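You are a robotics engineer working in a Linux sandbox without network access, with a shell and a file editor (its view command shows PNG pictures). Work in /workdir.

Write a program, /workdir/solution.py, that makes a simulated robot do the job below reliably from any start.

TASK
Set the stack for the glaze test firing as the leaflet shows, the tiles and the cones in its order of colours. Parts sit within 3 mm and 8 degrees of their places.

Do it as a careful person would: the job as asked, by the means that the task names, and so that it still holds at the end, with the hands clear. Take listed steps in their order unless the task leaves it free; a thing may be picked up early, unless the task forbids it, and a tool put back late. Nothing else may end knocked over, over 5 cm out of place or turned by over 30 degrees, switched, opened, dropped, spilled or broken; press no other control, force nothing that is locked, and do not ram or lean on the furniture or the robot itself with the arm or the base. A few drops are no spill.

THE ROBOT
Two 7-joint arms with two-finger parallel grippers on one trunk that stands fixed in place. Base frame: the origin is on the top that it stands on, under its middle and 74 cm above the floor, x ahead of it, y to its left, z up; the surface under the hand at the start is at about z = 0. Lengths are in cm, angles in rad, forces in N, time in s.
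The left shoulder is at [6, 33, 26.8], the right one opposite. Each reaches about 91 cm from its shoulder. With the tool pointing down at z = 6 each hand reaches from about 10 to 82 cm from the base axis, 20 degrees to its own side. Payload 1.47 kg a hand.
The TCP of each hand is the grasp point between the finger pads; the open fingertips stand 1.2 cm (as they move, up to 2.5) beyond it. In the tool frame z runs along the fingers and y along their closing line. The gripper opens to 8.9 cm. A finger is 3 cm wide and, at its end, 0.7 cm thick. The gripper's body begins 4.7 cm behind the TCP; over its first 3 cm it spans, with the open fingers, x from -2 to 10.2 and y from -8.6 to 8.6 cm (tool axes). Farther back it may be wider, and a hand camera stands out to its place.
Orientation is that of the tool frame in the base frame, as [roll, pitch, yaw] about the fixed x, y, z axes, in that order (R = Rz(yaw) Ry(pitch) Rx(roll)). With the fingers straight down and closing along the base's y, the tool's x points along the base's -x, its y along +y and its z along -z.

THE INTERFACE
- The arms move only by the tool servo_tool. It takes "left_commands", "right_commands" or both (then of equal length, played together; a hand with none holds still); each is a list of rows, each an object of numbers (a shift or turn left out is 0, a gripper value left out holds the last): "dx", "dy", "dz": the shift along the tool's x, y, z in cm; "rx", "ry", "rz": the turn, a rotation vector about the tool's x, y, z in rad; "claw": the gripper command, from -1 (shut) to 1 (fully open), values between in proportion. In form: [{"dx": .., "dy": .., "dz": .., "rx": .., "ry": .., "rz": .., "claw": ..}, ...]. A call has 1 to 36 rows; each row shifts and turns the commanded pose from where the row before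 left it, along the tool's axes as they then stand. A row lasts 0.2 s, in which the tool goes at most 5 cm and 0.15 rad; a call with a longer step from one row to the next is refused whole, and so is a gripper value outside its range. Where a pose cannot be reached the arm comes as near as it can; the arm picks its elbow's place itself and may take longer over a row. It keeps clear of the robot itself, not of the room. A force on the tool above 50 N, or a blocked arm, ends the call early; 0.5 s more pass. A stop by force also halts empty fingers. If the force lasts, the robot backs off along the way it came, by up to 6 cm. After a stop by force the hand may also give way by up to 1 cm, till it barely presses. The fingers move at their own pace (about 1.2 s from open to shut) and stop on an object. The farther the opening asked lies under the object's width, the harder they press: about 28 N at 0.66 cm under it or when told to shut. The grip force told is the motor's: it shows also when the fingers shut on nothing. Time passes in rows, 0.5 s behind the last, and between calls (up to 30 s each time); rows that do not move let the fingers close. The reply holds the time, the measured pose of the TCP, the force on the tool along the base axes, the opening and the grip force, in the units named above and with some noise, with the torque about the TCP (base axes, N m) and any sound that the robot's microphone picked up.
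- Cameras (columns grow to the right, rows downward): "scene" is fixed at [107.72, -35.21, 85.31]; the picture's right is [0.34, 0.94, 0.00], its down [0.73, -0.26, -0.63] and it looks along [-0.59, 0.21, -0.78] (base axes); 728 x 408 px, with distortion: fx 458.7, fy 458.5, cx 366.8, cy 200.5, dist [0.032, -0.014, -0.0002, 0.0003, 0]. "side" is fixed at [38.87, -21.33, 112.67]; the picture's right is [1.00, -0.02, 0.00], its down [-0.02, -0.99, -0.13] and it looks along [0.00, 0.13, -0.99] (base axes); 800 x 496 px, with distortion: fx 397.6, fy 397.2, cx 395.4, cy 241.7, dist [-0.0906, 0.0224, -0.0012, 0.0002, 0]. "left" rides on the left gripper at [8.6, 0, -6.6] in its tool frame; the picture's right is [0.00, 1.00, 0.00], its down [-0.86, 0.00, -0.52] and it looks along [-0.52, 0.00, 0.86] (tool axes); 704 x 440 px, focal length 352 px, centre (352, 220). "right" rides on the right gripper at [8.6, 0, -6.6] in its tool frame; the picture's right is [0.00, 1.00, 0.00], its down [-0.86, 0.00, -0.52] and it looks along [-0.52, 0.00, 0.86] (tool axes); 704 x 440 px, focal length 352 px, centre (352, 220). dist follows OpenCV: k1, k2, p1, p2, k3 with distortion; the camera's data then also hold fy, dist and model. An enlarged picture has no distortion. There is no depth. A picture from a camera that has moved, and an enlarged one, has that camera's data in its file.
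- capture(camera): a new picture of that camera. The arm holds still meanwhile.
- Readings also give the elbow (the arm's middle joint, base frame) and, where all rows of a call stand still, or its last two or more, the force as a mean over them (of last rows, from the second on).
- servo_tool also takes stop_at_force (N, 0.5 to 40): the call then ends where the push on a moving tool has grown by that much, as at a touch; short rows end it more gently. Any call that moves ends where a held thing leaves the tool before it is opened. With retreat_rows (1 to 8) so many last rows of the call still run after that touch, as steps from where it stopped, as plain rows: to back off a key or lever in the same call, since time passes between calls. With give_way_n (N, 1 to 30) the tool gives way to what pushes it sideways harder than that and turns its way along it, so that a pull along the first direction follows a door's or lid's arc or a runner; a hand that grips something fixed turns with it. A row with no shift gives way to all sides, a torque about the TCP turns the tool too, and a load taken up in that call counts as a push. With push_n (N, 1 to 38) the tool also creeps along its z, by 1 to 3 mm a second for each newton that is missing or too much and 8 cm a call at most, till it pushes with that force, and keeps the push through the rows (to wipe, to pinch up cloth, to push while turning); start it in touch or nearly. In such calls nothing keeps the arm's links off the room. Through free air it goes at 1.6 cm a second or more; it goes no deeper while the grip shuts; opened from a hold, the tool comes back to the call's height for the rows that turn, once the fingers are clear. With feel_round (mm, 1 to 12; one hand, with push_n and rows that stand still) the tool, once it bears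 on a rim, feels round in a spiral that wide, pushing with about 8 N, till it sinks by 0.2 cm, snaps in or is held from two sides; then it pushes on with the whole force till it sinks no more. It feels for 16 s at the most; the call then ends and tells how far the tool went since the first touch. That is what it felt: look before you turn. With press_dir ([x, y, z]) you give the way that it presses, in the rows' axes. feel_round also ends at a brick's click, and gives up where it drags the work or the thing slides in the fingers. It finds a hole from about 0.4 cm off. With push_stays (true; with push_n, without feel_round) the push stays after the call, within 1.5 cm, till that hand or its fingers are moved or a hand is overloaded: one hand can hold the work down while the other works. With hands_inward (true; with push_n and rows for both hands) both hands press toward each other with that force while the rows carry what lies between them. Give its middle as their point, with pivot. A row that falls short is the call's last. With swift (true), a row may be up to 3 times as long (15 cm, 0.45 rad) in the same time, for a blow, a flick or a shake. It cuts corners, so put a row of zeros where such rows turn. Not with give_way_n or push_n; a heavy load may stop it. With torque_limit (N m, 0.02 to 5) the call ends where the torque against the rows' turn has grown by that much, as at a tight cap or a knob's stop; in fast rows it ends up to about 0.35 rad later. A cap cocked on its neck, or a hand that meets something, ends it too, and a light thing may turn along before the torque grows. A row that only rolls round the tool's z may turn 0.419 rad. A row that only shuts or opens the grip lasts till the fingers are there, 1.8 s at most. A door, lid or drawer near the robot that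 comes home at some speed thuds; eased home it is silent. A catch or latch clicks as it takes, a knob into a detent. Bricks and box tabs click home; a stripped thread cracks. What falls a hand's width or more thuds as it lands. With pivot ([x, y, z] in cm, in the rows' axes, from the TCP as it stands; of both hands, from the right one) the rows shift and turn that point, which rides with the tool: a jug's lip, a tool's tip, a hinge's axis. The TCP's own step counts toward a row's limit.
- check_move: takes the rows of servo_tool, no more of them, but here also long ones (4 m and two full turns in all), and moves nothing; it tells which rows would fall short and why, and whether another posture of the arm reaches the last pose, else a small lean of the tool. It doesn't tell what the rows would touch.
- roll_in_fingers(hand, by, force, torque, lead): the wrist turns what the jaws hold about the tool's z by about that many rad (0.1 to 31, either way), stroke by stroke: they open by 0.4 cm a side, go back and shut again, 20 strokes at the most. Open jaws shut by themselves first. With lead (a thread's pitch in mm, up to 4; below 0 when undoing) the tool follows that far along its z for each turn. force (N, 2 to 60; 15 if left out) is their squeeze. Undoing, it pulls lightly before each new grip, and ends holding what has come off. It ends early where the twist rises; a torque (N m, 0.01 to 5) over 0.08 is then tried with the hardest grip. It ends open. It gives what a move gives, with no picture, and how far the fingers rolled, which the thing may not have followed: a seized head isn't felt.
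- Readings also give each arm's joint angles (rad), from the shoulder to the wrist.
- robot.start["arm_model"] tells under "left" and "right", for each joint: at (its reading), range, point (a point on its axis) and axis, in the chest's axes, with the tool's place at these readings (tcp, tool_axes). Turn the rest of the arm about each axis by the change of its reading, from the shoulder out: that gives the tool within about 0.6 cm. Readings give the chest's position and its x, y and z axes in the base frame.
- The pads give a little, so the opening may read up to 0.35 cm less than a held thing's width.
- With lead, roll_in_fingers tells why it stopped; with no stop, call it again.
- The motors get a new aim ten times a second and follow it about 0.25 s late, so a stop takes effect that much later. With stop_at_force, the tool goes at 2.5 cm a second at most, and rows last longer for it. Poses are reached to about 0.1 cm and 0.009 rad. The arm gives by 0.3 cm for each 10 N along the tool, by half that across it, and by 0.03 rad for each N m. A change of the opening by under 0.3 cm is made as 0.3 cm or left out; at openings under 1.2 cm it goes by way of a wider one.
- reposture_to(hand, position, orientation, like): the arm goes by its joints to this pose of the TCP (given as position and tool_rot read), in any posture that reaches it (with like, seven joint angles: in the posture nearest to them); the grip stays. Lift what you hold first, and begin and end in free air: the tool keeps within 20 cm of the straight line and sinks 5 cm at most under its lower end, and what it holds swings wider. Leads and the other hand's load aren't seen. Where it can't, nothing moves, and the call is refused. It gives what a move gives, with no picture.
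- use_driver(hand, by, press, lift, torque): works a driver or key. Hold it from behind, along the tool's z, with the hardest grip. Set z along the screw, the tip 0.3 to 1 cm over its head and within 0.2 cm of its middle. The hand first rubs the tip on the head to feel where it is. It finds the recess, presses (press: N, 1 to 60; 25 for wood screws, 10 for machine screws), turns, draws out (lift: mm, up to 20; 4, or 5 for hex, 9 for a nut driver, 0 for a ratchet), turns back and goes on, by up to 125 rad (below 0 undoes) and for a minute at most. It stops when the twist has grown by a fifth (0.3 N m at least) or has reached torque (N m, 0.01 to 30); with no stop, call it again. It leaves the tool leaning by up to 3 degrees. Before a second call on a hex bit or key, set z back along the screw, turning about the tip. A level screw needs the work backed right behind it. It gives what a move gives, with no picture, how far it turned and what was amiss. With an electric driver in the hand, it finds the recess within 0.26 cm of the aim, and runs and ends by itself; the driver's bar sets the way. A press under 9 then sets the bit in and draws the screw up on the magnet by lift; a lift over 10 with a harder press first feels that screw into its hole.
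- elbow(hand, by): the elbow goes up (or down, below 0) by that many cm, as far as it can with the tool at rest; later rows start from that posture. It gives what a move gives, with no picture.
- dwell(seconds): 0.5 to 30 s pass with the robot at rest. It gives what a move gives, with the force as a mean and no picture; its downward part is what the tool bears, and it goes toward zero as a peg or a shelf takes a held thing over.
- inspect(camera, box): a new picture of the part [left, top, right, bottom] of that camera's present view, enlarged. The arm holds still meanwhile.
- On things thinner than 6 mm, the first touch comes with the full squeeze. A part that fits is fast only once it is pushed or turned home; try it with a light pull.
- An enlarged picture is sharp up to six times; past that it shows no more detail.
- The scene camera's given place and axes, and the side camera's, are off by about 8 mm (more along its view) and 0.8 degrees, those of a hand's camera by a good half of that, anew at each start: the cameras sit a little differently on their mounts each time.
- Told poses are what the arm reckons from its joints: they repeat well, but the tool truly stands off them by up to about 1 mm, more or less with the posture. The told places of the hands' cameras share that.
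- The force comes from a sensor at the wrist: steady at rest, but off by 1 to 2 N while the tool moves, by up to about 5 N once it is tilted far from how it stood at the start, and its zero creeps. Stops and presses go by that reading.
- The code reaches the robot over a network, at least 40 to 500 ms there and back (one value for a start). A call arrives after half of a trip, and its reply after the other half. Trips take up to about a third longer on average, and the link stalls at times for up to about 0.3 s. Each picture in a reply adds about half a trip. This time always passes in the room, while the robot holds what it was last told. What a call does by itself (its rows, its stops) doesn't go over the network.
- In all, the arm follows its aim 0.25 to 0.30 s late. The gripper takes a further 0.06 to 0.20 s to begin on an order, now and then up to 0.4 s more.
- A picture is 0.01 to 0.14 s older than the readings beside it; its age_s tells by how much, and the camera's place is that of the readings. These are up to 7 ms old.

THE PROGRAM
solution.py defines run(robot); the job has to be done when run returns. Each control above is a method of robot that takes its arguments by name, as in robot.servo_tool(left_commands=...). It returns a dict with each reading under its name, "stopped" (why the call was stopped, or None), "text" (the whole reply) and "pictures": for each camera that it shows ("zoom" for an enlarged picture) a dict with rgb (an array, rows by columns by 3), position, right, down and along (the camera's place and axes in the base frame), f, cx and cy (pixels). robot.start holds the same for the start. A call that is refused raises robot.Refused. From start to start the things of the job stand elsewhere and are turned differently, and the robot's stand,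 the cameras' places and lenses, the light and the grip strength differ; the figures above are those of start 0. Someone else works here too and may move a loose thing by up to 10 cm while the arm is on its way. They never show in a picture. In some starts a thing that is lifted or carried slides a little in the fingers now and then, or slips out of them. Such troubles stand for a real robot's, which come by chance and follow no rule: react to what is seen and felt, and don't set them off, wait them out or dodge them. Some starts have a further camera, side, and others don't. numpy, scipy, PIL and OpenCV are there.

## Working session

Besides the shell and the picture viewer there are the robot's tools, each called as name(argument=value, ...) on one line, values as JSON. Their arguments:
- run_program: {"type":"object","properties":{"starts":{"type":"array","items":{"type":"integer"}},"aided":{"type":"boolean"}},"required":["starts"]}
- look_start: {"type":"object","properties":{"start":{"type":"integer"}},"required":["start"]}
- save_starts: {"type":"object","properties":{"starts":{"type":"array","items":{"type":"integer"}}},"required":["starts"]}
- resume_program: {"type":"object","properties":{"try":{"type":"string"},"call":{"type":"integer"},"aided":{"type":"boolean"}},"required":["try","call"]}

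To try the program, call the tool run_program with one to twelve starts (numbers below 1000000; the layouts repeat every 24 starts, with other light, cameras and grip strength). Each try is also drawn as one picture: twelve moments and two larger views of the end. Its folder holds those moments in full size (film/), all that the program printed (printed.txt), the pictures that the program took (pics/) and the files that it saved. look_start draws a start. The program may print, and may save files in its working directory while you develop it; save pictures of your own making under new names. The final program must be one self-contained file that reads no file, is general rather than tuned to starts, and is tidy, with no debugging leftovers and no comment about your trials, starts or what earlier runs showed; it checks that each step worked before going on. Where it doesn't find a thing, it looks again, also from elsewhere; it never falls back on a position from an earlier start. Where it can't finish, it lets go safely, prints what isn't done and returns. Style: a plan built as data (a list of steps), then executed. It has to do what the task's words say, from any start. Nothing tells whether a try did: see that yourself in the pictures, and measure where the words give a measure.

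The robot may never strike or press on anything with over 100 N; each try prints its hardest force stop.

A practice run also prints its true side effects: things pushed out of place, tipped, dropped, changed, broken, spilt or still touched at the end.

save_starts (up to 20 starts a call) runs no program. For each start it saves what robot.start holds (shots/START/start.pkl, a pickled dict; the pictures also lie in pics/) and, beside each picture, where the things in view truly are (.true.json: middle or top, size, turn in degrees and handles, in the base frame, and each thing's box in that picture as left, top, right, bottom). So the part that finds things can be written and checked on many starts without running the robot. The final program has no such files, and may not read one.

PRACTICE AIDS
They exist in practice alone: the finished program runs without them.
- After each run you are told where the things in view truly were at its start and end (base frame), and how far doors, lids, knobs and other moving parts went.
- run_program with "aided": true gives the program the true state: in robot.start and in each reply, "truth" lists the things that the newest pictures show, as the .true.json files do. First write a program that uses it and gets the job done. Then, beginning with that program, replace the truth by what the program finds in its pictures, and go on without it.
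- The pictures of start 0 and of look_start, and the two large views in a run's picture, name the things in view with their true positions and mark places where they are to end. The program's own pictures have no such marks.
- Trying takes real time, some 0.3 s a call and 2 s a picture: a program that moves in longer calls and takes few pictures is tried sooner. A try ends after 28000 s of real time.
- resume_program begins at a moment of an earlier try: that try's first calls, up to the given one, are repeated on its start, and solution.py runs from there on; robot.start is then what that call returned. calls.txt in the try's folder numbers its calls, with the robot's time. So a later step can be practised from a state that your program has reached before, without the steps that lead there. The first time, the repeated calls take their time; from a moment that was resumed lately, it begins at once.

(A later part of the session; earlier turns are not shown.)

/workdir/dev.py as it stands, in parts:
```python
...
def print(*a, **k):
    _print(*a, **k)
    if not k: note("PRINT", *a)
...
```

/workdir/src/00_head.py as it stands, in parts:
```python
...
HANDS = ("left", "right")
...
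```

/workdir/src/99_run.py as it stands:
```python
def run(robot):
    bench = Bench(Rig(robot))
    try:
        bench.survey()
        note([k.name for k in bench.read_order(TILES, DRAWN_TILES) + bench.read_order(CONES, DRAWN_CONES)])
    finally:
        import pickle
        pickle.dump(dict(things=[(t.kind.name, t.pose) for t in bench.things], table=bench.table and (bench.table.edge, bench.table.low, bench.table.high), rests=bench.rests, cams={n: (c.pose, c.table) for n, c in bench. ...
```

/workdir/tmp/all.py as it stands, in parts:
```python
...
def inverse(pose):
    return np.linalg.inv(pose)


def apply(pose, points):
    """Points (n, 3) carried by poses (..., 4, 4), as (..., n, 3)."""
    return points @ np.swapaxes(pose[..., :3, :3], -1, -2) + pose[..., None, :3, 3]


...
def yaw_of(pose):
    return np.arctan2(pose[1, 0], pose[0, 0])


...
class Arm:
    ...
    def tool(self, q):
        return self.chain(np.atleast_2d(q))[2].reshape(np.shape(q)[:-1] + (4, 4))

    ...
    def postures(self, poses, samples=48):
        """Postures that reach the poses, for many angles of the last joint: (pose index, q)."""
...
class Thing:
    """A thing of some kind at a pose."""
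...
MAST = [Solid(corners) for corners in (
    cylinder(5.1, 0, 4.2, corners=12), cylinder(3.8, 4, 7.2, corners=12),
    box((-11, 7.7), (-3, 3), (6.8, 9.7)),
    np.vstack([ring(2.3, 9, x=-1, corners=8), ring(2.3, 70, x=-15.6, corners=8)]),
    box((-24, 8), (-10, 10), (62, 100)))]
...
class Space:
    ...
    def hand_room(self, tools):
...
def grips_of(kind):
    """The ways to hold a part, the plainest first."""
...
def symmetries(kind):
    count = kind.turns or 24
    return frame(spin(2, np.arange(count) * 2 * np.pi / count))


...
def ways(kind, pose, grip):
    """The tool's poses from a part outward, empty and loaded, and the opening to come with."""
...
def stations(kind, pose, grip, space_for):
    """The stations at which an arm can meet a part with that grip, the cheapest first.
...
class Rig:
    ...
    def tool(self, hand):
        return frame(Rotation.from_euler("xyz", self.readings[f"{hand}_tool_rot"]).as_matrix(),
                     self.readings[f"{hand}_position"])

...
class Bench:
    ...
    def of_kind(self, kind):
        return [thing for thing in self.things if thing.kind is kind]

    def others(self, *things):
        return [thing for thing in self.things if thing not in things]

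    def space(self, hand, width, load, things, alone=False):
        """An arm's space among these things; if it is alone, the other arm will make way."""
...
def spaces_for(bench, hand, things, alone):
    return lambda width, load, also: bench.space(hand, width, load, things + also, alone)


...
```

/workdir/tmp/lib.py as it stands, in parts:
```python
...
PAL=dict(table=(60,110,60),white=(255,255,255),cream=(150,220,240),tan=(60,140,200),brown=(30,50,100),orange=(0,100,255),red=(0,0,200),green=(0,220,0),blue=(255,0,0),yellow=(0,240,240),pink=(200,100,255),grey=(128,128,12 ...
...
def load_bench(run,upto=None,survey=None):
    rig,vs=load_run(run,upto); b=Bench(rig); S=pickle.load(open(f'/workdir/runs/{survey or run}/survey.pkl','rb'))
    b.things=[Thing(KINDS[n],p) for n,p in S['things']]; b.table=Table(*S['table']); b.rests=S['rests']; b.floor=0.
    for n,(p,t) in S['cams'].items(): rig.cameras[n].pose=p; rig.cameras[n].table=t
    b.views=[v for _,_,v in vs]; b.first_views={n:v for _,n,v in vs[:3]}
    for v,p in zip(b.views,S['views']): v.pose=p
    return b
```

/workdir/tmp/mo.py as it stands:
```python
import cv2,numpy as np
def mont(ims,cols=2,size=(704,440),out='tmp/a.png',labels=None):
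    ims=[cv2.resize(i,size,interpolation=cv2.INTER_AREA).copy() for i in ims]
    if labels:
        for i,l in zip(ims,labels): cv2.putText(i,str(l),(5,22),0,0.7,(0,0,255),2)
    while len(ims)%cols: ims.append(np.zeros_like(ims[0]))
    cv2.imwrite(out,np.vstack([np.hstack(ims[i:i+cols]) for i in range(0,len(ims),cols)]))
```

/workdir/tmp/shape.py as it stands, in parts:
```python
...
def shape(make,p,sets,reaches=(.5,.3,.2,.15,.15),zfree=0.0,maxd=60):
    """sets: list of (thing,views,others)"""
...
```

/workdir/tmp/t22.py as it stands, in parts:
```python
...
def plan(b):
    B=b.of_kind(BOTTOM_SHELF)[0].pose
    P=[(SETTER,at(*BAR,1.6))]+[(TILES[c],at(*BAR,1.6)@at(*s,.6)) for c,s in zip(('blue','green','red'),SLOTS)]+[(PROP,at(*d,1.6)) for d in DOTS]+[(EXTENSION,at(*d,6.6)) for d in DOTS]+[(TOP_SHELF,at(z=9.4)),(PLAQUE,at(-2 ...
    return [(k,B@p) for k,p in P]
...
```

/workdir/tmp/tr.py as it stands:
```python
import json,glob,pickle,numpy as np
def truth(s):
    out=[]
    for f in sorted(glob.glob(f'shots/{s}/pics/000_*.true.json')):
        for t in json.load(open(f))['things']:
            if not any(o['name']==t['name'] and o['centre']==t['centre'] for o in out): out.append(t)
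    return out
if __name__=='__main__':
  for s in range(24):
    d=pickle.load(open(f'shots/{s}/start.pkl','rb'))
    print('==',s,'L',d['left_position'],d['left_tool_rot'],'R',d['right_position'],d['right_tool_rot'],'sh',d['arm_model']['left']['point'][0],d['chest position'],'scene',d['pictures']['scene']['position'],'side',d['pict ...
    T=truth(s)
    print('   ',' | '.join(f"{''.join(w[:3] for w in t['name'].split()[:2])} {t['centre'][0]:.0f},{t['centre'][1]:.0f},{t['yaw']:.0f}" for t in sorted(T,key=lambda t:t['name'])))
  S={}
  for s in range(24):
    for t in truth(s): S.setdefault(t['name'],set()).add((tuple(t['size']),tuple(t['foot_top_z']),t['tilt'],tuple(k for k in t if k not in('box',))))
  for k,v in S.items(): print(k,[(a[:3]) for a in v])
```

```bash
cd /workdir && cat tmp/lib.py tmp/t22.py dev.py build.py
```

```text
import glob,pickle,time,sys,json
sys.path.insert(0,'/workdir/tmp')
from mo import mont
from tr import truth
exec(compile(''.join(open(f).read() for f in sorted(glob.glob('/workdir/src/*.py'))),'/workdir/tmp/all.py','exec'))
open('/workdir/tmp/all.py','w').write(''.join(open(f).read() for f in sorted(glob.glob('/workdir/src/*.py'))))
np.set_printoptions(precision=3,suppress=True,linewidth=170,legacy="1.25")
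def note(*a): print(*a)
NAMES={'marked bottom shelf':BOTTOM_SHELF,'spigot prop':PROP,'prop extension':EXTENSION,'slotted tile setter':SETTER,'thin top shelf':TOP_SHELF,'cone plaque':PLAQUE,'trial cup':CUP}
NAMES.update({f'{c} trial tile':k for c,k in TILES.items()});NAMES.update({f'{c} witness cone':k for c,k in CONES.items()})
def true_things(T):
    out=[]
    for t in T:
        k=NAMES[t['name']];c=t['centre']
        P=at(c[0],c[1],t['foot_top_z'][0],np.radians(t['yaw']))
        out.append(Thing(k,P))
    return out
def start(s): return pickle.load(open(f'/workdir/shots/{s}/start.pkl','rb'))
def screens_of(st):
    C=[];R=[];S=[]
    for h in HANDS:
        a=Arm(st,h);q=np.array(st[h+'_joint angles'])*a.sign;c,T=a.spheres(q[None]);C.append(c[0]);R.append(a.radii)
        S+=[s.moved(T[0]) for s in finger_solids(8.9)+HAND_SOLIDS[:2]]
    return Screens(S,np.vstack(C),np.concatenate(R))
PAL=dict(table=(60,110,60),white=(255,255,255),cream=(150,220,240),tan=(60,140,200),brown=(30,50,100),orange=(0,100,255),red=(0,0,200),green=(0,220,0),blue=(255,0,0),yellow=(0,240,240),pink=(200,100,255),grey=(128,128,128),teal=(160,160,0),black=(0,0,0))
def classes(v):
    im=np.zeros(v.bins.shape+(3,))
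    for c in COLOURS: im+=CHANCES[c][v.bins][...,None]*PAL[c]
    return im.astype(np.uint8)
def draw(v,things,k=2,im=None):
    im=cv2.resize(v.rgb[...,::-1] if im is None else im,None,fx=k,fy=k,interpolation=cv2.INTER_CUBIC)
    for t in things:
        sc=Screens([s for o in things if o is not t for s in o.solids])
        i,P,n,c,_=edges_in_view(v,t.kind,t.pose,sc)
        for u,cc in zip((v.project(P)[0]+.5)*k-.5,c): cv2.circle(im,(int(u[0]*16),int(u[1]*16)),14,(255,0,255) if cc else (255,255,0),-1,cv2.LINE_AA,4)
    return im
def record(run):
    out=[];n=0
    with open(f'/workdir/runs/{run}/rec.pkl','rb') as f:
        while True:
            try: name,k,r=pickle.load(f)
            except Exception: return out
            if name!='start' and not isinstance(r,str): n+=1
            out.append((n,name,k,r))

class FakeRobot:
    class Refused(Exception): pass
    def __init__(s,st): s.start=st
def load_run(run,upto=None):
    """rig and list of (call, name, View) of a run"""
    rec=record(run); st=dict(rec[0][3])
    files=sorted(glob.glob(f'/workdir/runs/{run}/pics/*.png'))
    for n in st['pictures']: st['pictures'][n]['rgb']=cv2.imread(f'/workdir/runs/{run}/pics/000_{n}.png')[...,::-1].copy()
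    files=[f for f in files if not f.split('/')[-1].startswith('000')]
    rig=Rig(FakeRobot(st)); out=[(0,n,rig.view(n,st['pictures'][n])) for n in rig.cameras]
    for n,name,k,r in rec[1:]:
        if isinstance(r,str): continue
        if upto is not None and n>upto: break
        rig.readings.update(r)
        for cam,p in r.get('pictures',{}).items():
            f=files.pop(0); p['rgb']=cv2.imread(f)[...,::-1].copy()
            out.append((n,k['camera'],rig.view(k['camera'],p)))
    for name,c in rig.cameras.items(): c.balance([v for _,m,v in out if m==name])
    return rig,out
KINDS={k.name:k for k in [BOTTOM_SHELF,LEAFLET,RACK,CONE_STAND,SHELF_REST,*LOOSE_KINDS]}
def true_pose(t):
    k=NAMES[t['name']];c=t['centre'];P=at(c[0],c[1],t['foot_top_z'][0],np.radians(t['yaw']))
    return k,P
def load_bench(run,upto=None,survey=None):
    rig,vs=load_run(run,upto); b=Bench(rig); S=pickle.load(open(f'/workdir/runs/{survey or run}/survey.pkl','rb'))
    b.things=[Thing(KINDS[n],p) for n,p in S['things']]; b.table=Table(*S['table']); b.rests=S['rests']; b.floor=0.
    for n,(p,t) in S['cams'].items(): rig.cameras[n].pose=p; rig.cameras[n].table=t
    b.views=[v for _,_,v in vs]; b.first_views={n:v for _,n,v in vs[:3]}
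    for v,p in zip(b.views,S['views']): v.pose=p
    return b
from lib import *
def plan(b):
    B=b.of_kind(BOTTOM_SHELF)[0].pose
    P=[(SETTER,at(*BAR,1.6))]+[(TILES[c],at(*BAR,1.6)@at(*s,.6)) for c,s in zip(('blue','green','red'),SLOTS)]+[(PROP,at(*d,1.6)) for d in DOTS]+[(EXTENSION,at(*d,6.6)) for d in DOTS]+[(TOP_SHELF,at(z=9.4)),(PLAQUE,at(-2,-3.6,10.3))]+[(CONES[c],at(-2,-3.6,10.3)@at(*s,.5)) for c,s in zip(('yellow','pink','grey'),SOCKETS)]+[(CUP,at(2,3,10.3))]
    return [(k,B@p) for k,p in P]
if __name__=='__main__':
  for run in sys.argv[1:]:
    b=load_bench(run);done=[];out=[];t0=time.time()
    for k,goal in plan(b):
        th=[t for t in b.of_kind(k) if t not in done][0];done.append(th)
        tr=plan_transfer(b,th,goal,b.others(th))
        if tr:
            tilt=np.degrees(np.arcsin(np.clip(tr.source.grip.tool[2,0],-1,1)))
            out.append(f'{k.name[:3]}:{tr.hand[0]}{tr.cost:.0f}/{tilt:.0f}')
            b.rig.readings[tr.hand+'_joint angles']=tr.target.empty_posture*b.rig.arms[tr.hand].sign
        else: out.append(f'{k.name[:3]}:NONE')
        th.pose=goal
    print(run[4:],' '.join(out),round(time.time()-t0),flush=True)


import pickle as _pickle, time as _time, traceback as _tb
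_log = open("log.txt", "w", buffering=1)
_now = {"n": 0, "t": 0}
np.set_printoptions(precision=3, suppress=True, linewidth=200, legacy="1.25")
def note(*a): print(f"[{_now['n']} t{_now['t']:.0f} c{_time.process_time():.0f}]", *a, file=_log)
_print = print
def print(*a, **k):
    _print(*a, **k)
    if not k: note("PRINT", *a)
_run = run
def run(robot):
    rec = open("rec.pkl", "wb")
    def strip(r): return {k: ({n: {a: b for a, b in p.items() if a != "rgb"} for n, p in v.items()} if k == "pictures" else v) for k, v in r.items()}
    _pickle.dump(("start", {}, strip(robot.start)), rec)
    class Spy:
        Refused = robot.Refused; start = robot.start
        def __getattr__(self, name):
            def f(**k):
                try: r = getattr(robot, name)(**k)
                except robot.Refused as e:
                    _pickle.dump((name, k, str(e)), rec); rec.flush(); note("REFUSED", name, e); raise
                _now["n"] += 1; _now["t"] = r.get("t", _now["t"]); _now["truth"] = r.get("truth", _now.get("truth"))
                _pickle.dump((name, k, strip(r)), rec); rec.flush()
                if r.get("stopped"): note("STOPPED", name, r["stopped"])
                return r
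            return f
    t = _time.time()
    try: _run(Spy())
    except Exception:
        note(_tb.format_exc()); _print(_tb.format_exc()[-400:])
    _print(f"sim {_now['t']:.0f} real {_time.time() - t:.0f} cpu {_time.process_time():.0f} calls {_now['n']}")
import glob,sys
s=''.join(open(f).read() for f in sorted(glob.glob('/workdir/src/*.py')))
if 'final' in sys.argv: s=''.join(l for l in s.splitlines(True) if not l.rstrip().endswith('#D'))
else: s+=open('/workdir/dev.py').read()
open('/workdir/solution.py','w').write(s); compile(s,'solution.py','exec'); print(len(s.splitlines()),'lines')
```

```bash
cd /workdir && sed -i "s/ b.rests=S\['rests'\];//" tmp/lib.py && cat > tmp/t23.py <<'E'
from lib import *
from t22 import plan
run=sys.argv[1]; name=sys.argv[2]
b=load_bench(run);done=[]
for k,goal in plan(b):
    th=[t for t in b.of_kind(k) if t not in done][0];done.append(th)
    if k.name==name: break
    th.pose=goal
things=b.others(th)
print(th.pose[:3,3],np.degrees(yaw_of(th.pose)),goal[:3,3],np.degrees(yaw_of(goal)))
for grip in grips_of(k):
  for hand in HANDS:
    sf=spaces_for(b,hand,things,True)
    out=[]
    for pose in (th.pose,goal):
        grips=[grip._replace(tool=turn@grip.tool) for turn in symmetries(k)]
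        empty,loaded,opening=map(np.array,zip(*(ways(k,pose,g) for g in grips)))
        bare=sf(opening[0],None,[Thing(k,pose)]);full=sf(grip.width,Thing(k,inverse(grip.tool)),[])
        rooms=[space.hand_room(way.reshape(-1,4,4)).reshape(way.shape[:2]) for space,way in ((bare,empty),(full,loaded[:,-3:]),(sf(grip.width,None,[]),loaded[:,:-3]))]
        n=len(stations(k,pose,grip,sf))
        out.append(f"{np.hstack(rooms).min(1).round(1)} ik{[len(bare.arm.postures(e[:1],48)[0]) for e in empty]} n={n}")
        if len(sys.argv)>3: print(np.hstack(rooms).round(1))
    print(hand,round(np.degrees(np.arcsin(np.clip(grip.tool[2,0],-1,1)))),*out)
E
cd tmp && python t23.py 009_start1 "top shelf" v
```

```text
[ 39.165 -27.997   3.014] 89.42300244179953 [33.056  1.149  9.574] -97.54570736537418
[[-1.3 -0.1  0.2  0.9  0.7  1.8  2.6 -1.3 -1.6 -1.7 -1.8 -1.8 -1.8 -1.8]
 [-0.   0.6  1.4  1.2 -0.6 -0.9 -0.9  1.   0.5 -0.3 -1.  -1.1 -0.8 -0.8]]
[[0.7 0.7 2.3 2.3 1.5 2.6 2.6 1. ]
 [0.7 0.7 1.4 1.4 1.5 2.6 2.6 1. ]]
left 0 [-1.8 -1.1] ik[0, 82] n=0 [0.7 0.7] ik[70, 0] n=45
[[-1.3 -0.1  0.2  0.9  0.7  1.8  2.6 -1.3 -1.6 -1.7 -1.8 -1.8 -1.8 -1.8]
 [-0.   0.6  1.4  1.2 -0.6 -0.9 -0.9  1.   0.5 -0.3 -1.  -1.1 -0.8 -0.8]]
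[[0.7 0.7 2.3 2.3 1.5 2.6 2.6 1. ]
 [0.7 0.7 1.4 1.4 1.5 2.6 2.6 1. ]]
right 0 [-1.8 -1.1] ik[52, 43] n=0 [0.7 0.7] ik[0, 77] n=34
[[-1.3 -0.3  0.2  0.9  0.7  1.8  2.6 -1.3 -1.6 -1.7 -1.8 -1.8 -1.8 -1.8]
 [-0.   0.6  1.4  1.2 -0.6 -0.9 -0.9  1.   0.5 -0.3 -1.  -1.1 -0.8 -0.8]]
[[0.7 0.7 2.5 2.3 1.5 2.6 2.6 1. ]
 [0.7 0.7 1.4 1.4 1.5 2.6 2.6 1. ]]
left 0 [-1.8 -1.1] ik[0, 79] n=0 [0.7 0.7] ik[63, 0] n=41
[[-1.3 -0.3  0.2  0.9  0.7  1.8  2.6 -1.3 -1.6 -1.7 -1.8 -1.8 -1.8 -1.8]
 [-0.   0.6  1.4  1.2 -0.6 -0.9 -0.9  1.   0.5 -0.3 -1.  -1.1 -0.8 -0.8]]
[[0.7 0.7 2.5 2.3 1.5 2.6 2.6 1. ]
 [0.7 0.7 1.4 1.4 1.5 2.6 2.6 1. ]]
right 0 [-1.8 -1.1] ik[53, 47] n=0 [0.7 0.7] ik[0, 79] n=35
[[ 0.4  0.6  2.6  2.6  2.6  2.6  2.6 -0.1  0.2  0.5  0.6  1.   1.4  2. ]
 [-0.2  0.5  0.5 -1.5  0.6  1.7  2.6 -0.1  0.   0.3  0.3  0.3  0.2 -0.1]]
[[ 0.1 -1.4 -1.7 -2.   0.1  0.1  0.3  0.1]
 [-2.1 -4.6 -6.  -6.8 -1.3 -0.3  0.9 -2.1]]
left 0 [-0.1 -1.5] ik[0, 23] n=0 [-2.  -6.8] ik[55, 0] n=0
[[ 0.4  0.6  2.6  2.6  2.6  2.6  2.6 -0.1  0.2  0.5  0.6  1.   1.4  2. ]
 [-0.2  0.5  0.5 -1.5  0.6  1.7  2.6 -0.1  0.   0.3  0.3  0.3  0.2 -0.1]]
[[ 0.1 -1.4 -1.7 -2.   0.1  0.1  0.3  0.1]
 [-2.1 -4.6 -6.  -6.8 -1.3 -0.3  0.9 -2.1]]
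right 0 [-0.1 -1.5] ik[28, 20] n=0 [-2.  -6.8] ik[53, 16] n=0
[[ 0.4  0.6  1.4  0.2  2.6  2.6  2.6 -0.1  0.2  0.5  0.6  1.   1.3  1.2]
 [-0.2  0.5  0.5 -1.5  0.6  1.7  2.6 -0.1  0.2  0.3  0.3  0.4  0.2 -0.1]]
[[ 0.5 -1.1 -1.7 -2.   0.5  0.1  0.3  0.5]
 [-2.1 -4.6 -6.1 -6.8 -1.3 -0.3  0.9 -2.1]]
left 0 [-0.1 -1.5] ik[0, 27] n=0 [-2.  -6.8] ik[59, 0] n=0
[[ 0.4  0.6  1.4  0.2  2.6  2.6  2.6 -0.1  0.2  0.5  0.6  1.   1.3  1.2]
 [-0.2  0.5  0.5 -1.5  0.6  1.7  2.6 -0.1  0.2  0.3  0.3  0.4  0.2 -0.1]]
[[ 0.5 -1.1 -1.7 -2.   0.5  0.1  0.3  0.5]
 [-2.1 -4.6 -6.1 -6.8 -1.3 -0.3  0.9 -2.1]]
right 0 [-0.1 -1.5] ik[29, 18] n=0 [-2.  -6.8] ik[51, 17] n=0
```

```bash
cd /workdir/tmp && cat > map.py <<'E'
from lib import *
def topmap(b,things=None,extra=(),k=5,title=''):
    im=np.full((150*k,110*k,3),255,np.uint8)
    px=lambda p:np.int32(np.c_[(p[:,0]+10)*k,(75-p[:,1])*k])
    for t in things or b.things:
        for s in t.solids:
            h=cv2.convexHull(px(s.corners)); cv2.fillPoly(im,[h],PAL.get(t.kind.colour) if t.kind.colour!='white' else (210,210,210)); cv2.polylines(im,[h],True,(0,0,0),1)
    for s in list(extra)+[c for a in b.rig.arms.values() for c in a.column]+MAST[:1]:
        cv2.polylines(im,[cv2.convexHull(px(s.corners))],True,(255,0,0),1)
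    e=apply(b.table.edge,np.array([(0,-200,0),(0,200,0.)])); cv2.polylines(im,[px(e)],False,(0,0,255),2)
    cv2.putText(im,title,(5,20),0,.7,(0,0,0),2)
    return im
if __name__=='__main__':
    ims=[topmap(load_bench(r),title=r,k=4) for r in sys.argv[1:]]
    n=4; ims+=[ims[0]*0]*(-len(ims)%n)
    cv2.imwrite('a.png',np.vstack([np.hstack(ims[i:i+n]) for i in range(0,len(ims),n)]))
E
python map.py 009_start{0,1,2,3,4,5,6,7,8,10,11}
```

```text
(no output)
```

View /workdir/tmp/a.png

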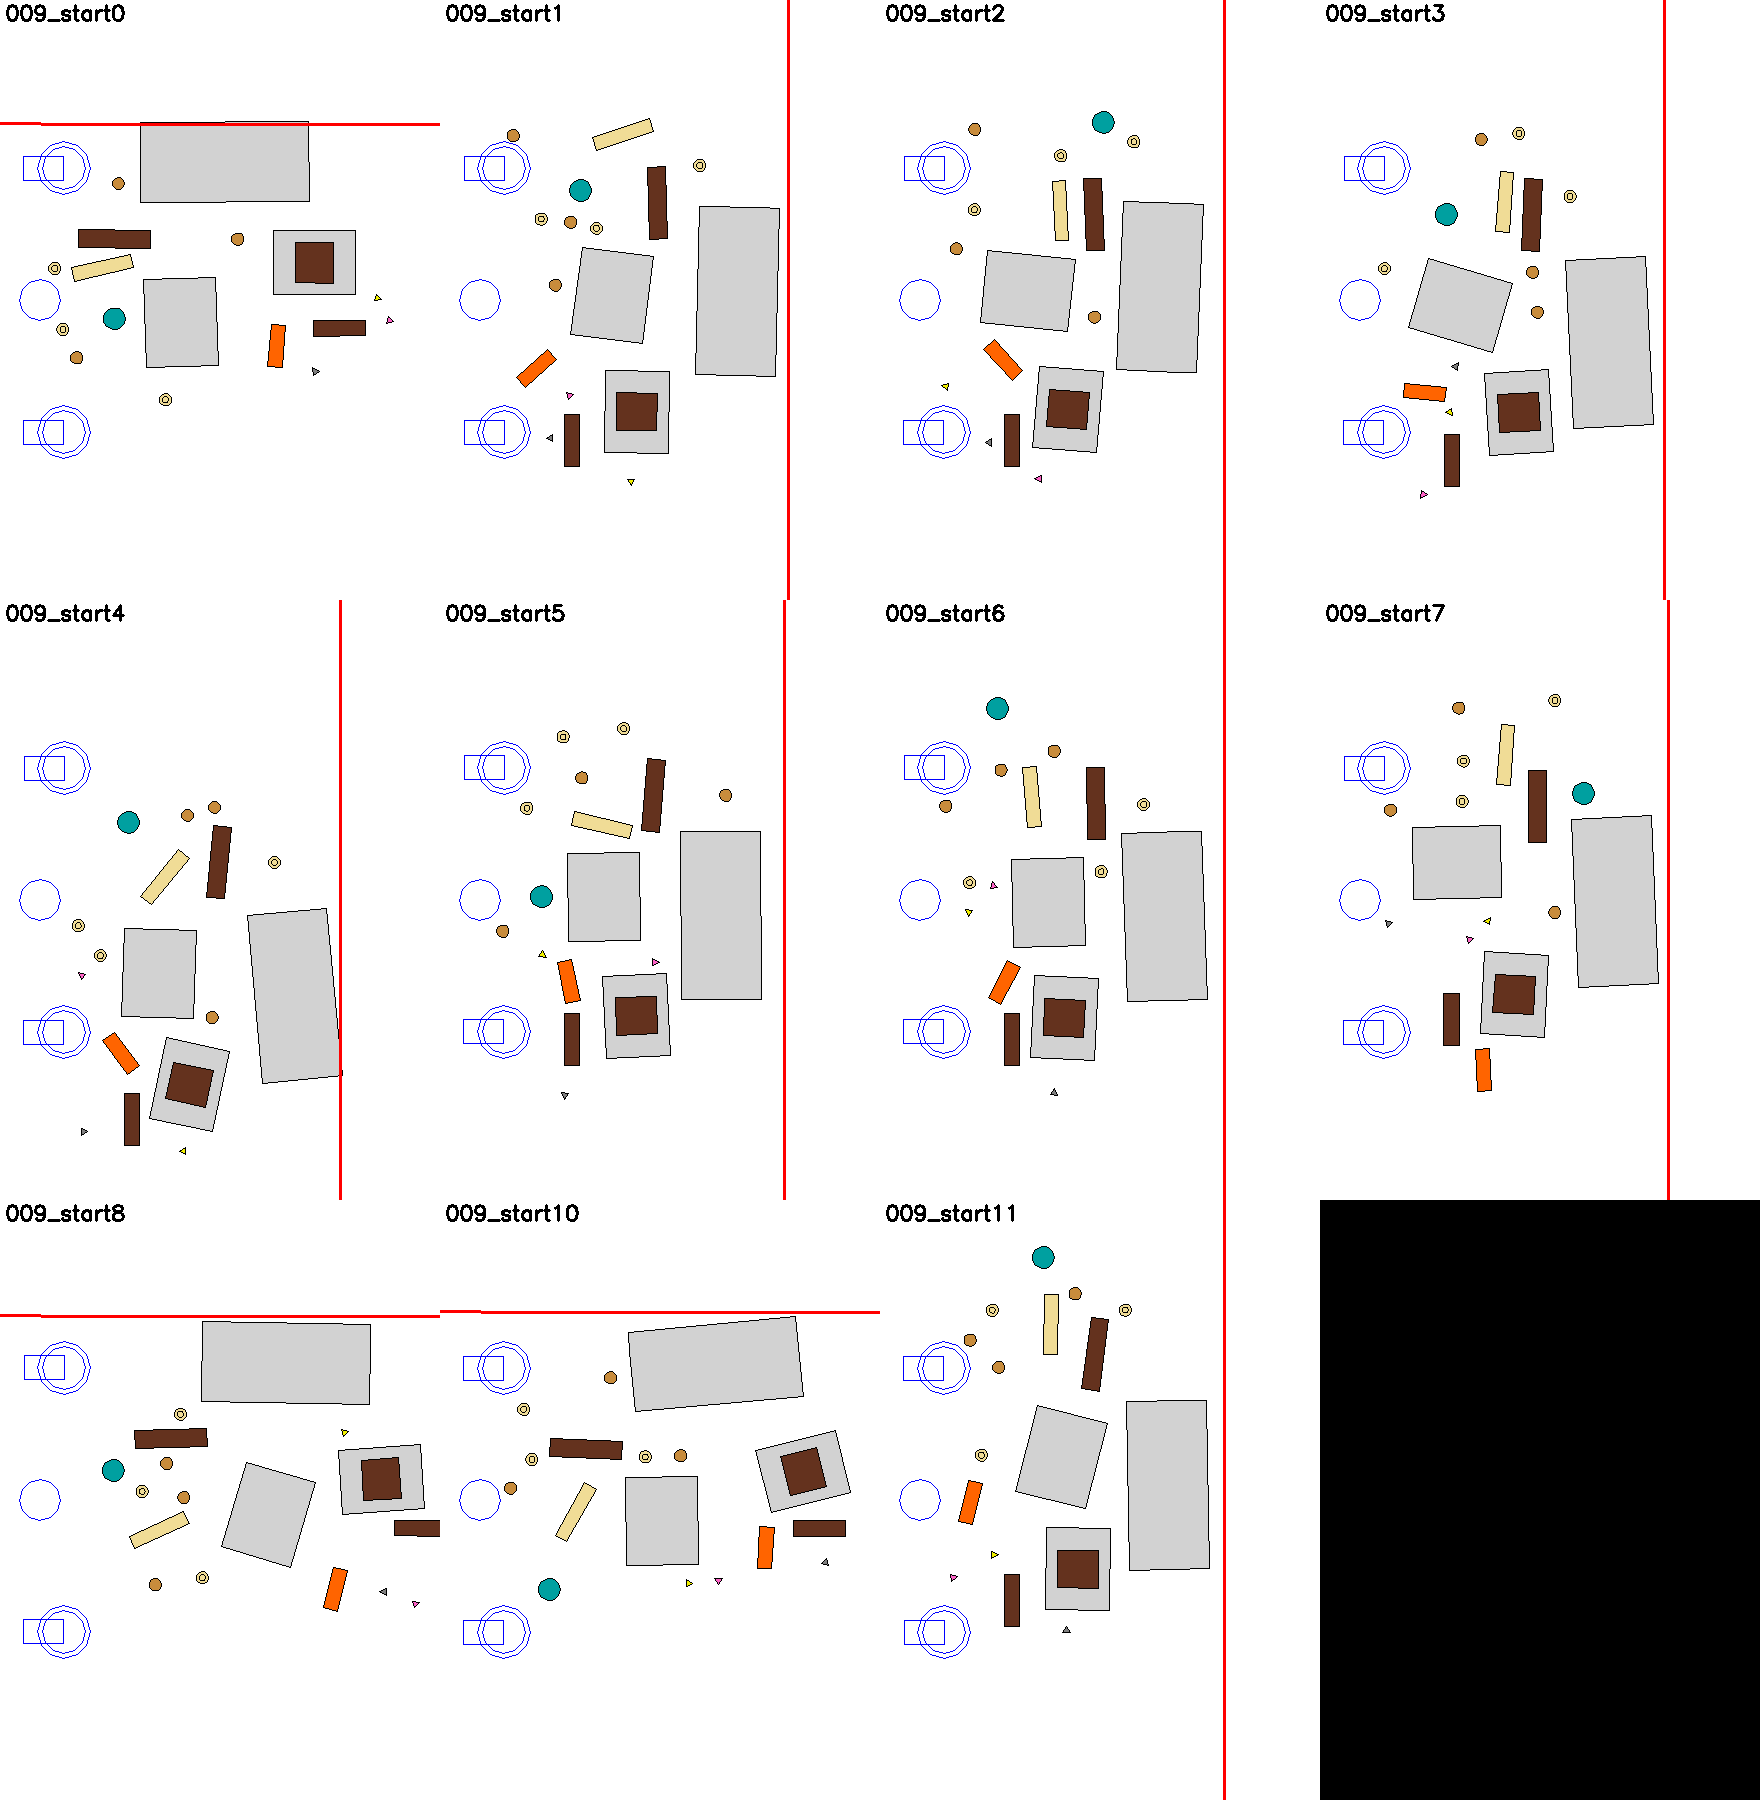

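```bash
cd /workdir && sed -i 's/ rests=bench.rests,//' src/99_run.py && python build.py
```

```text
1623 lines
```

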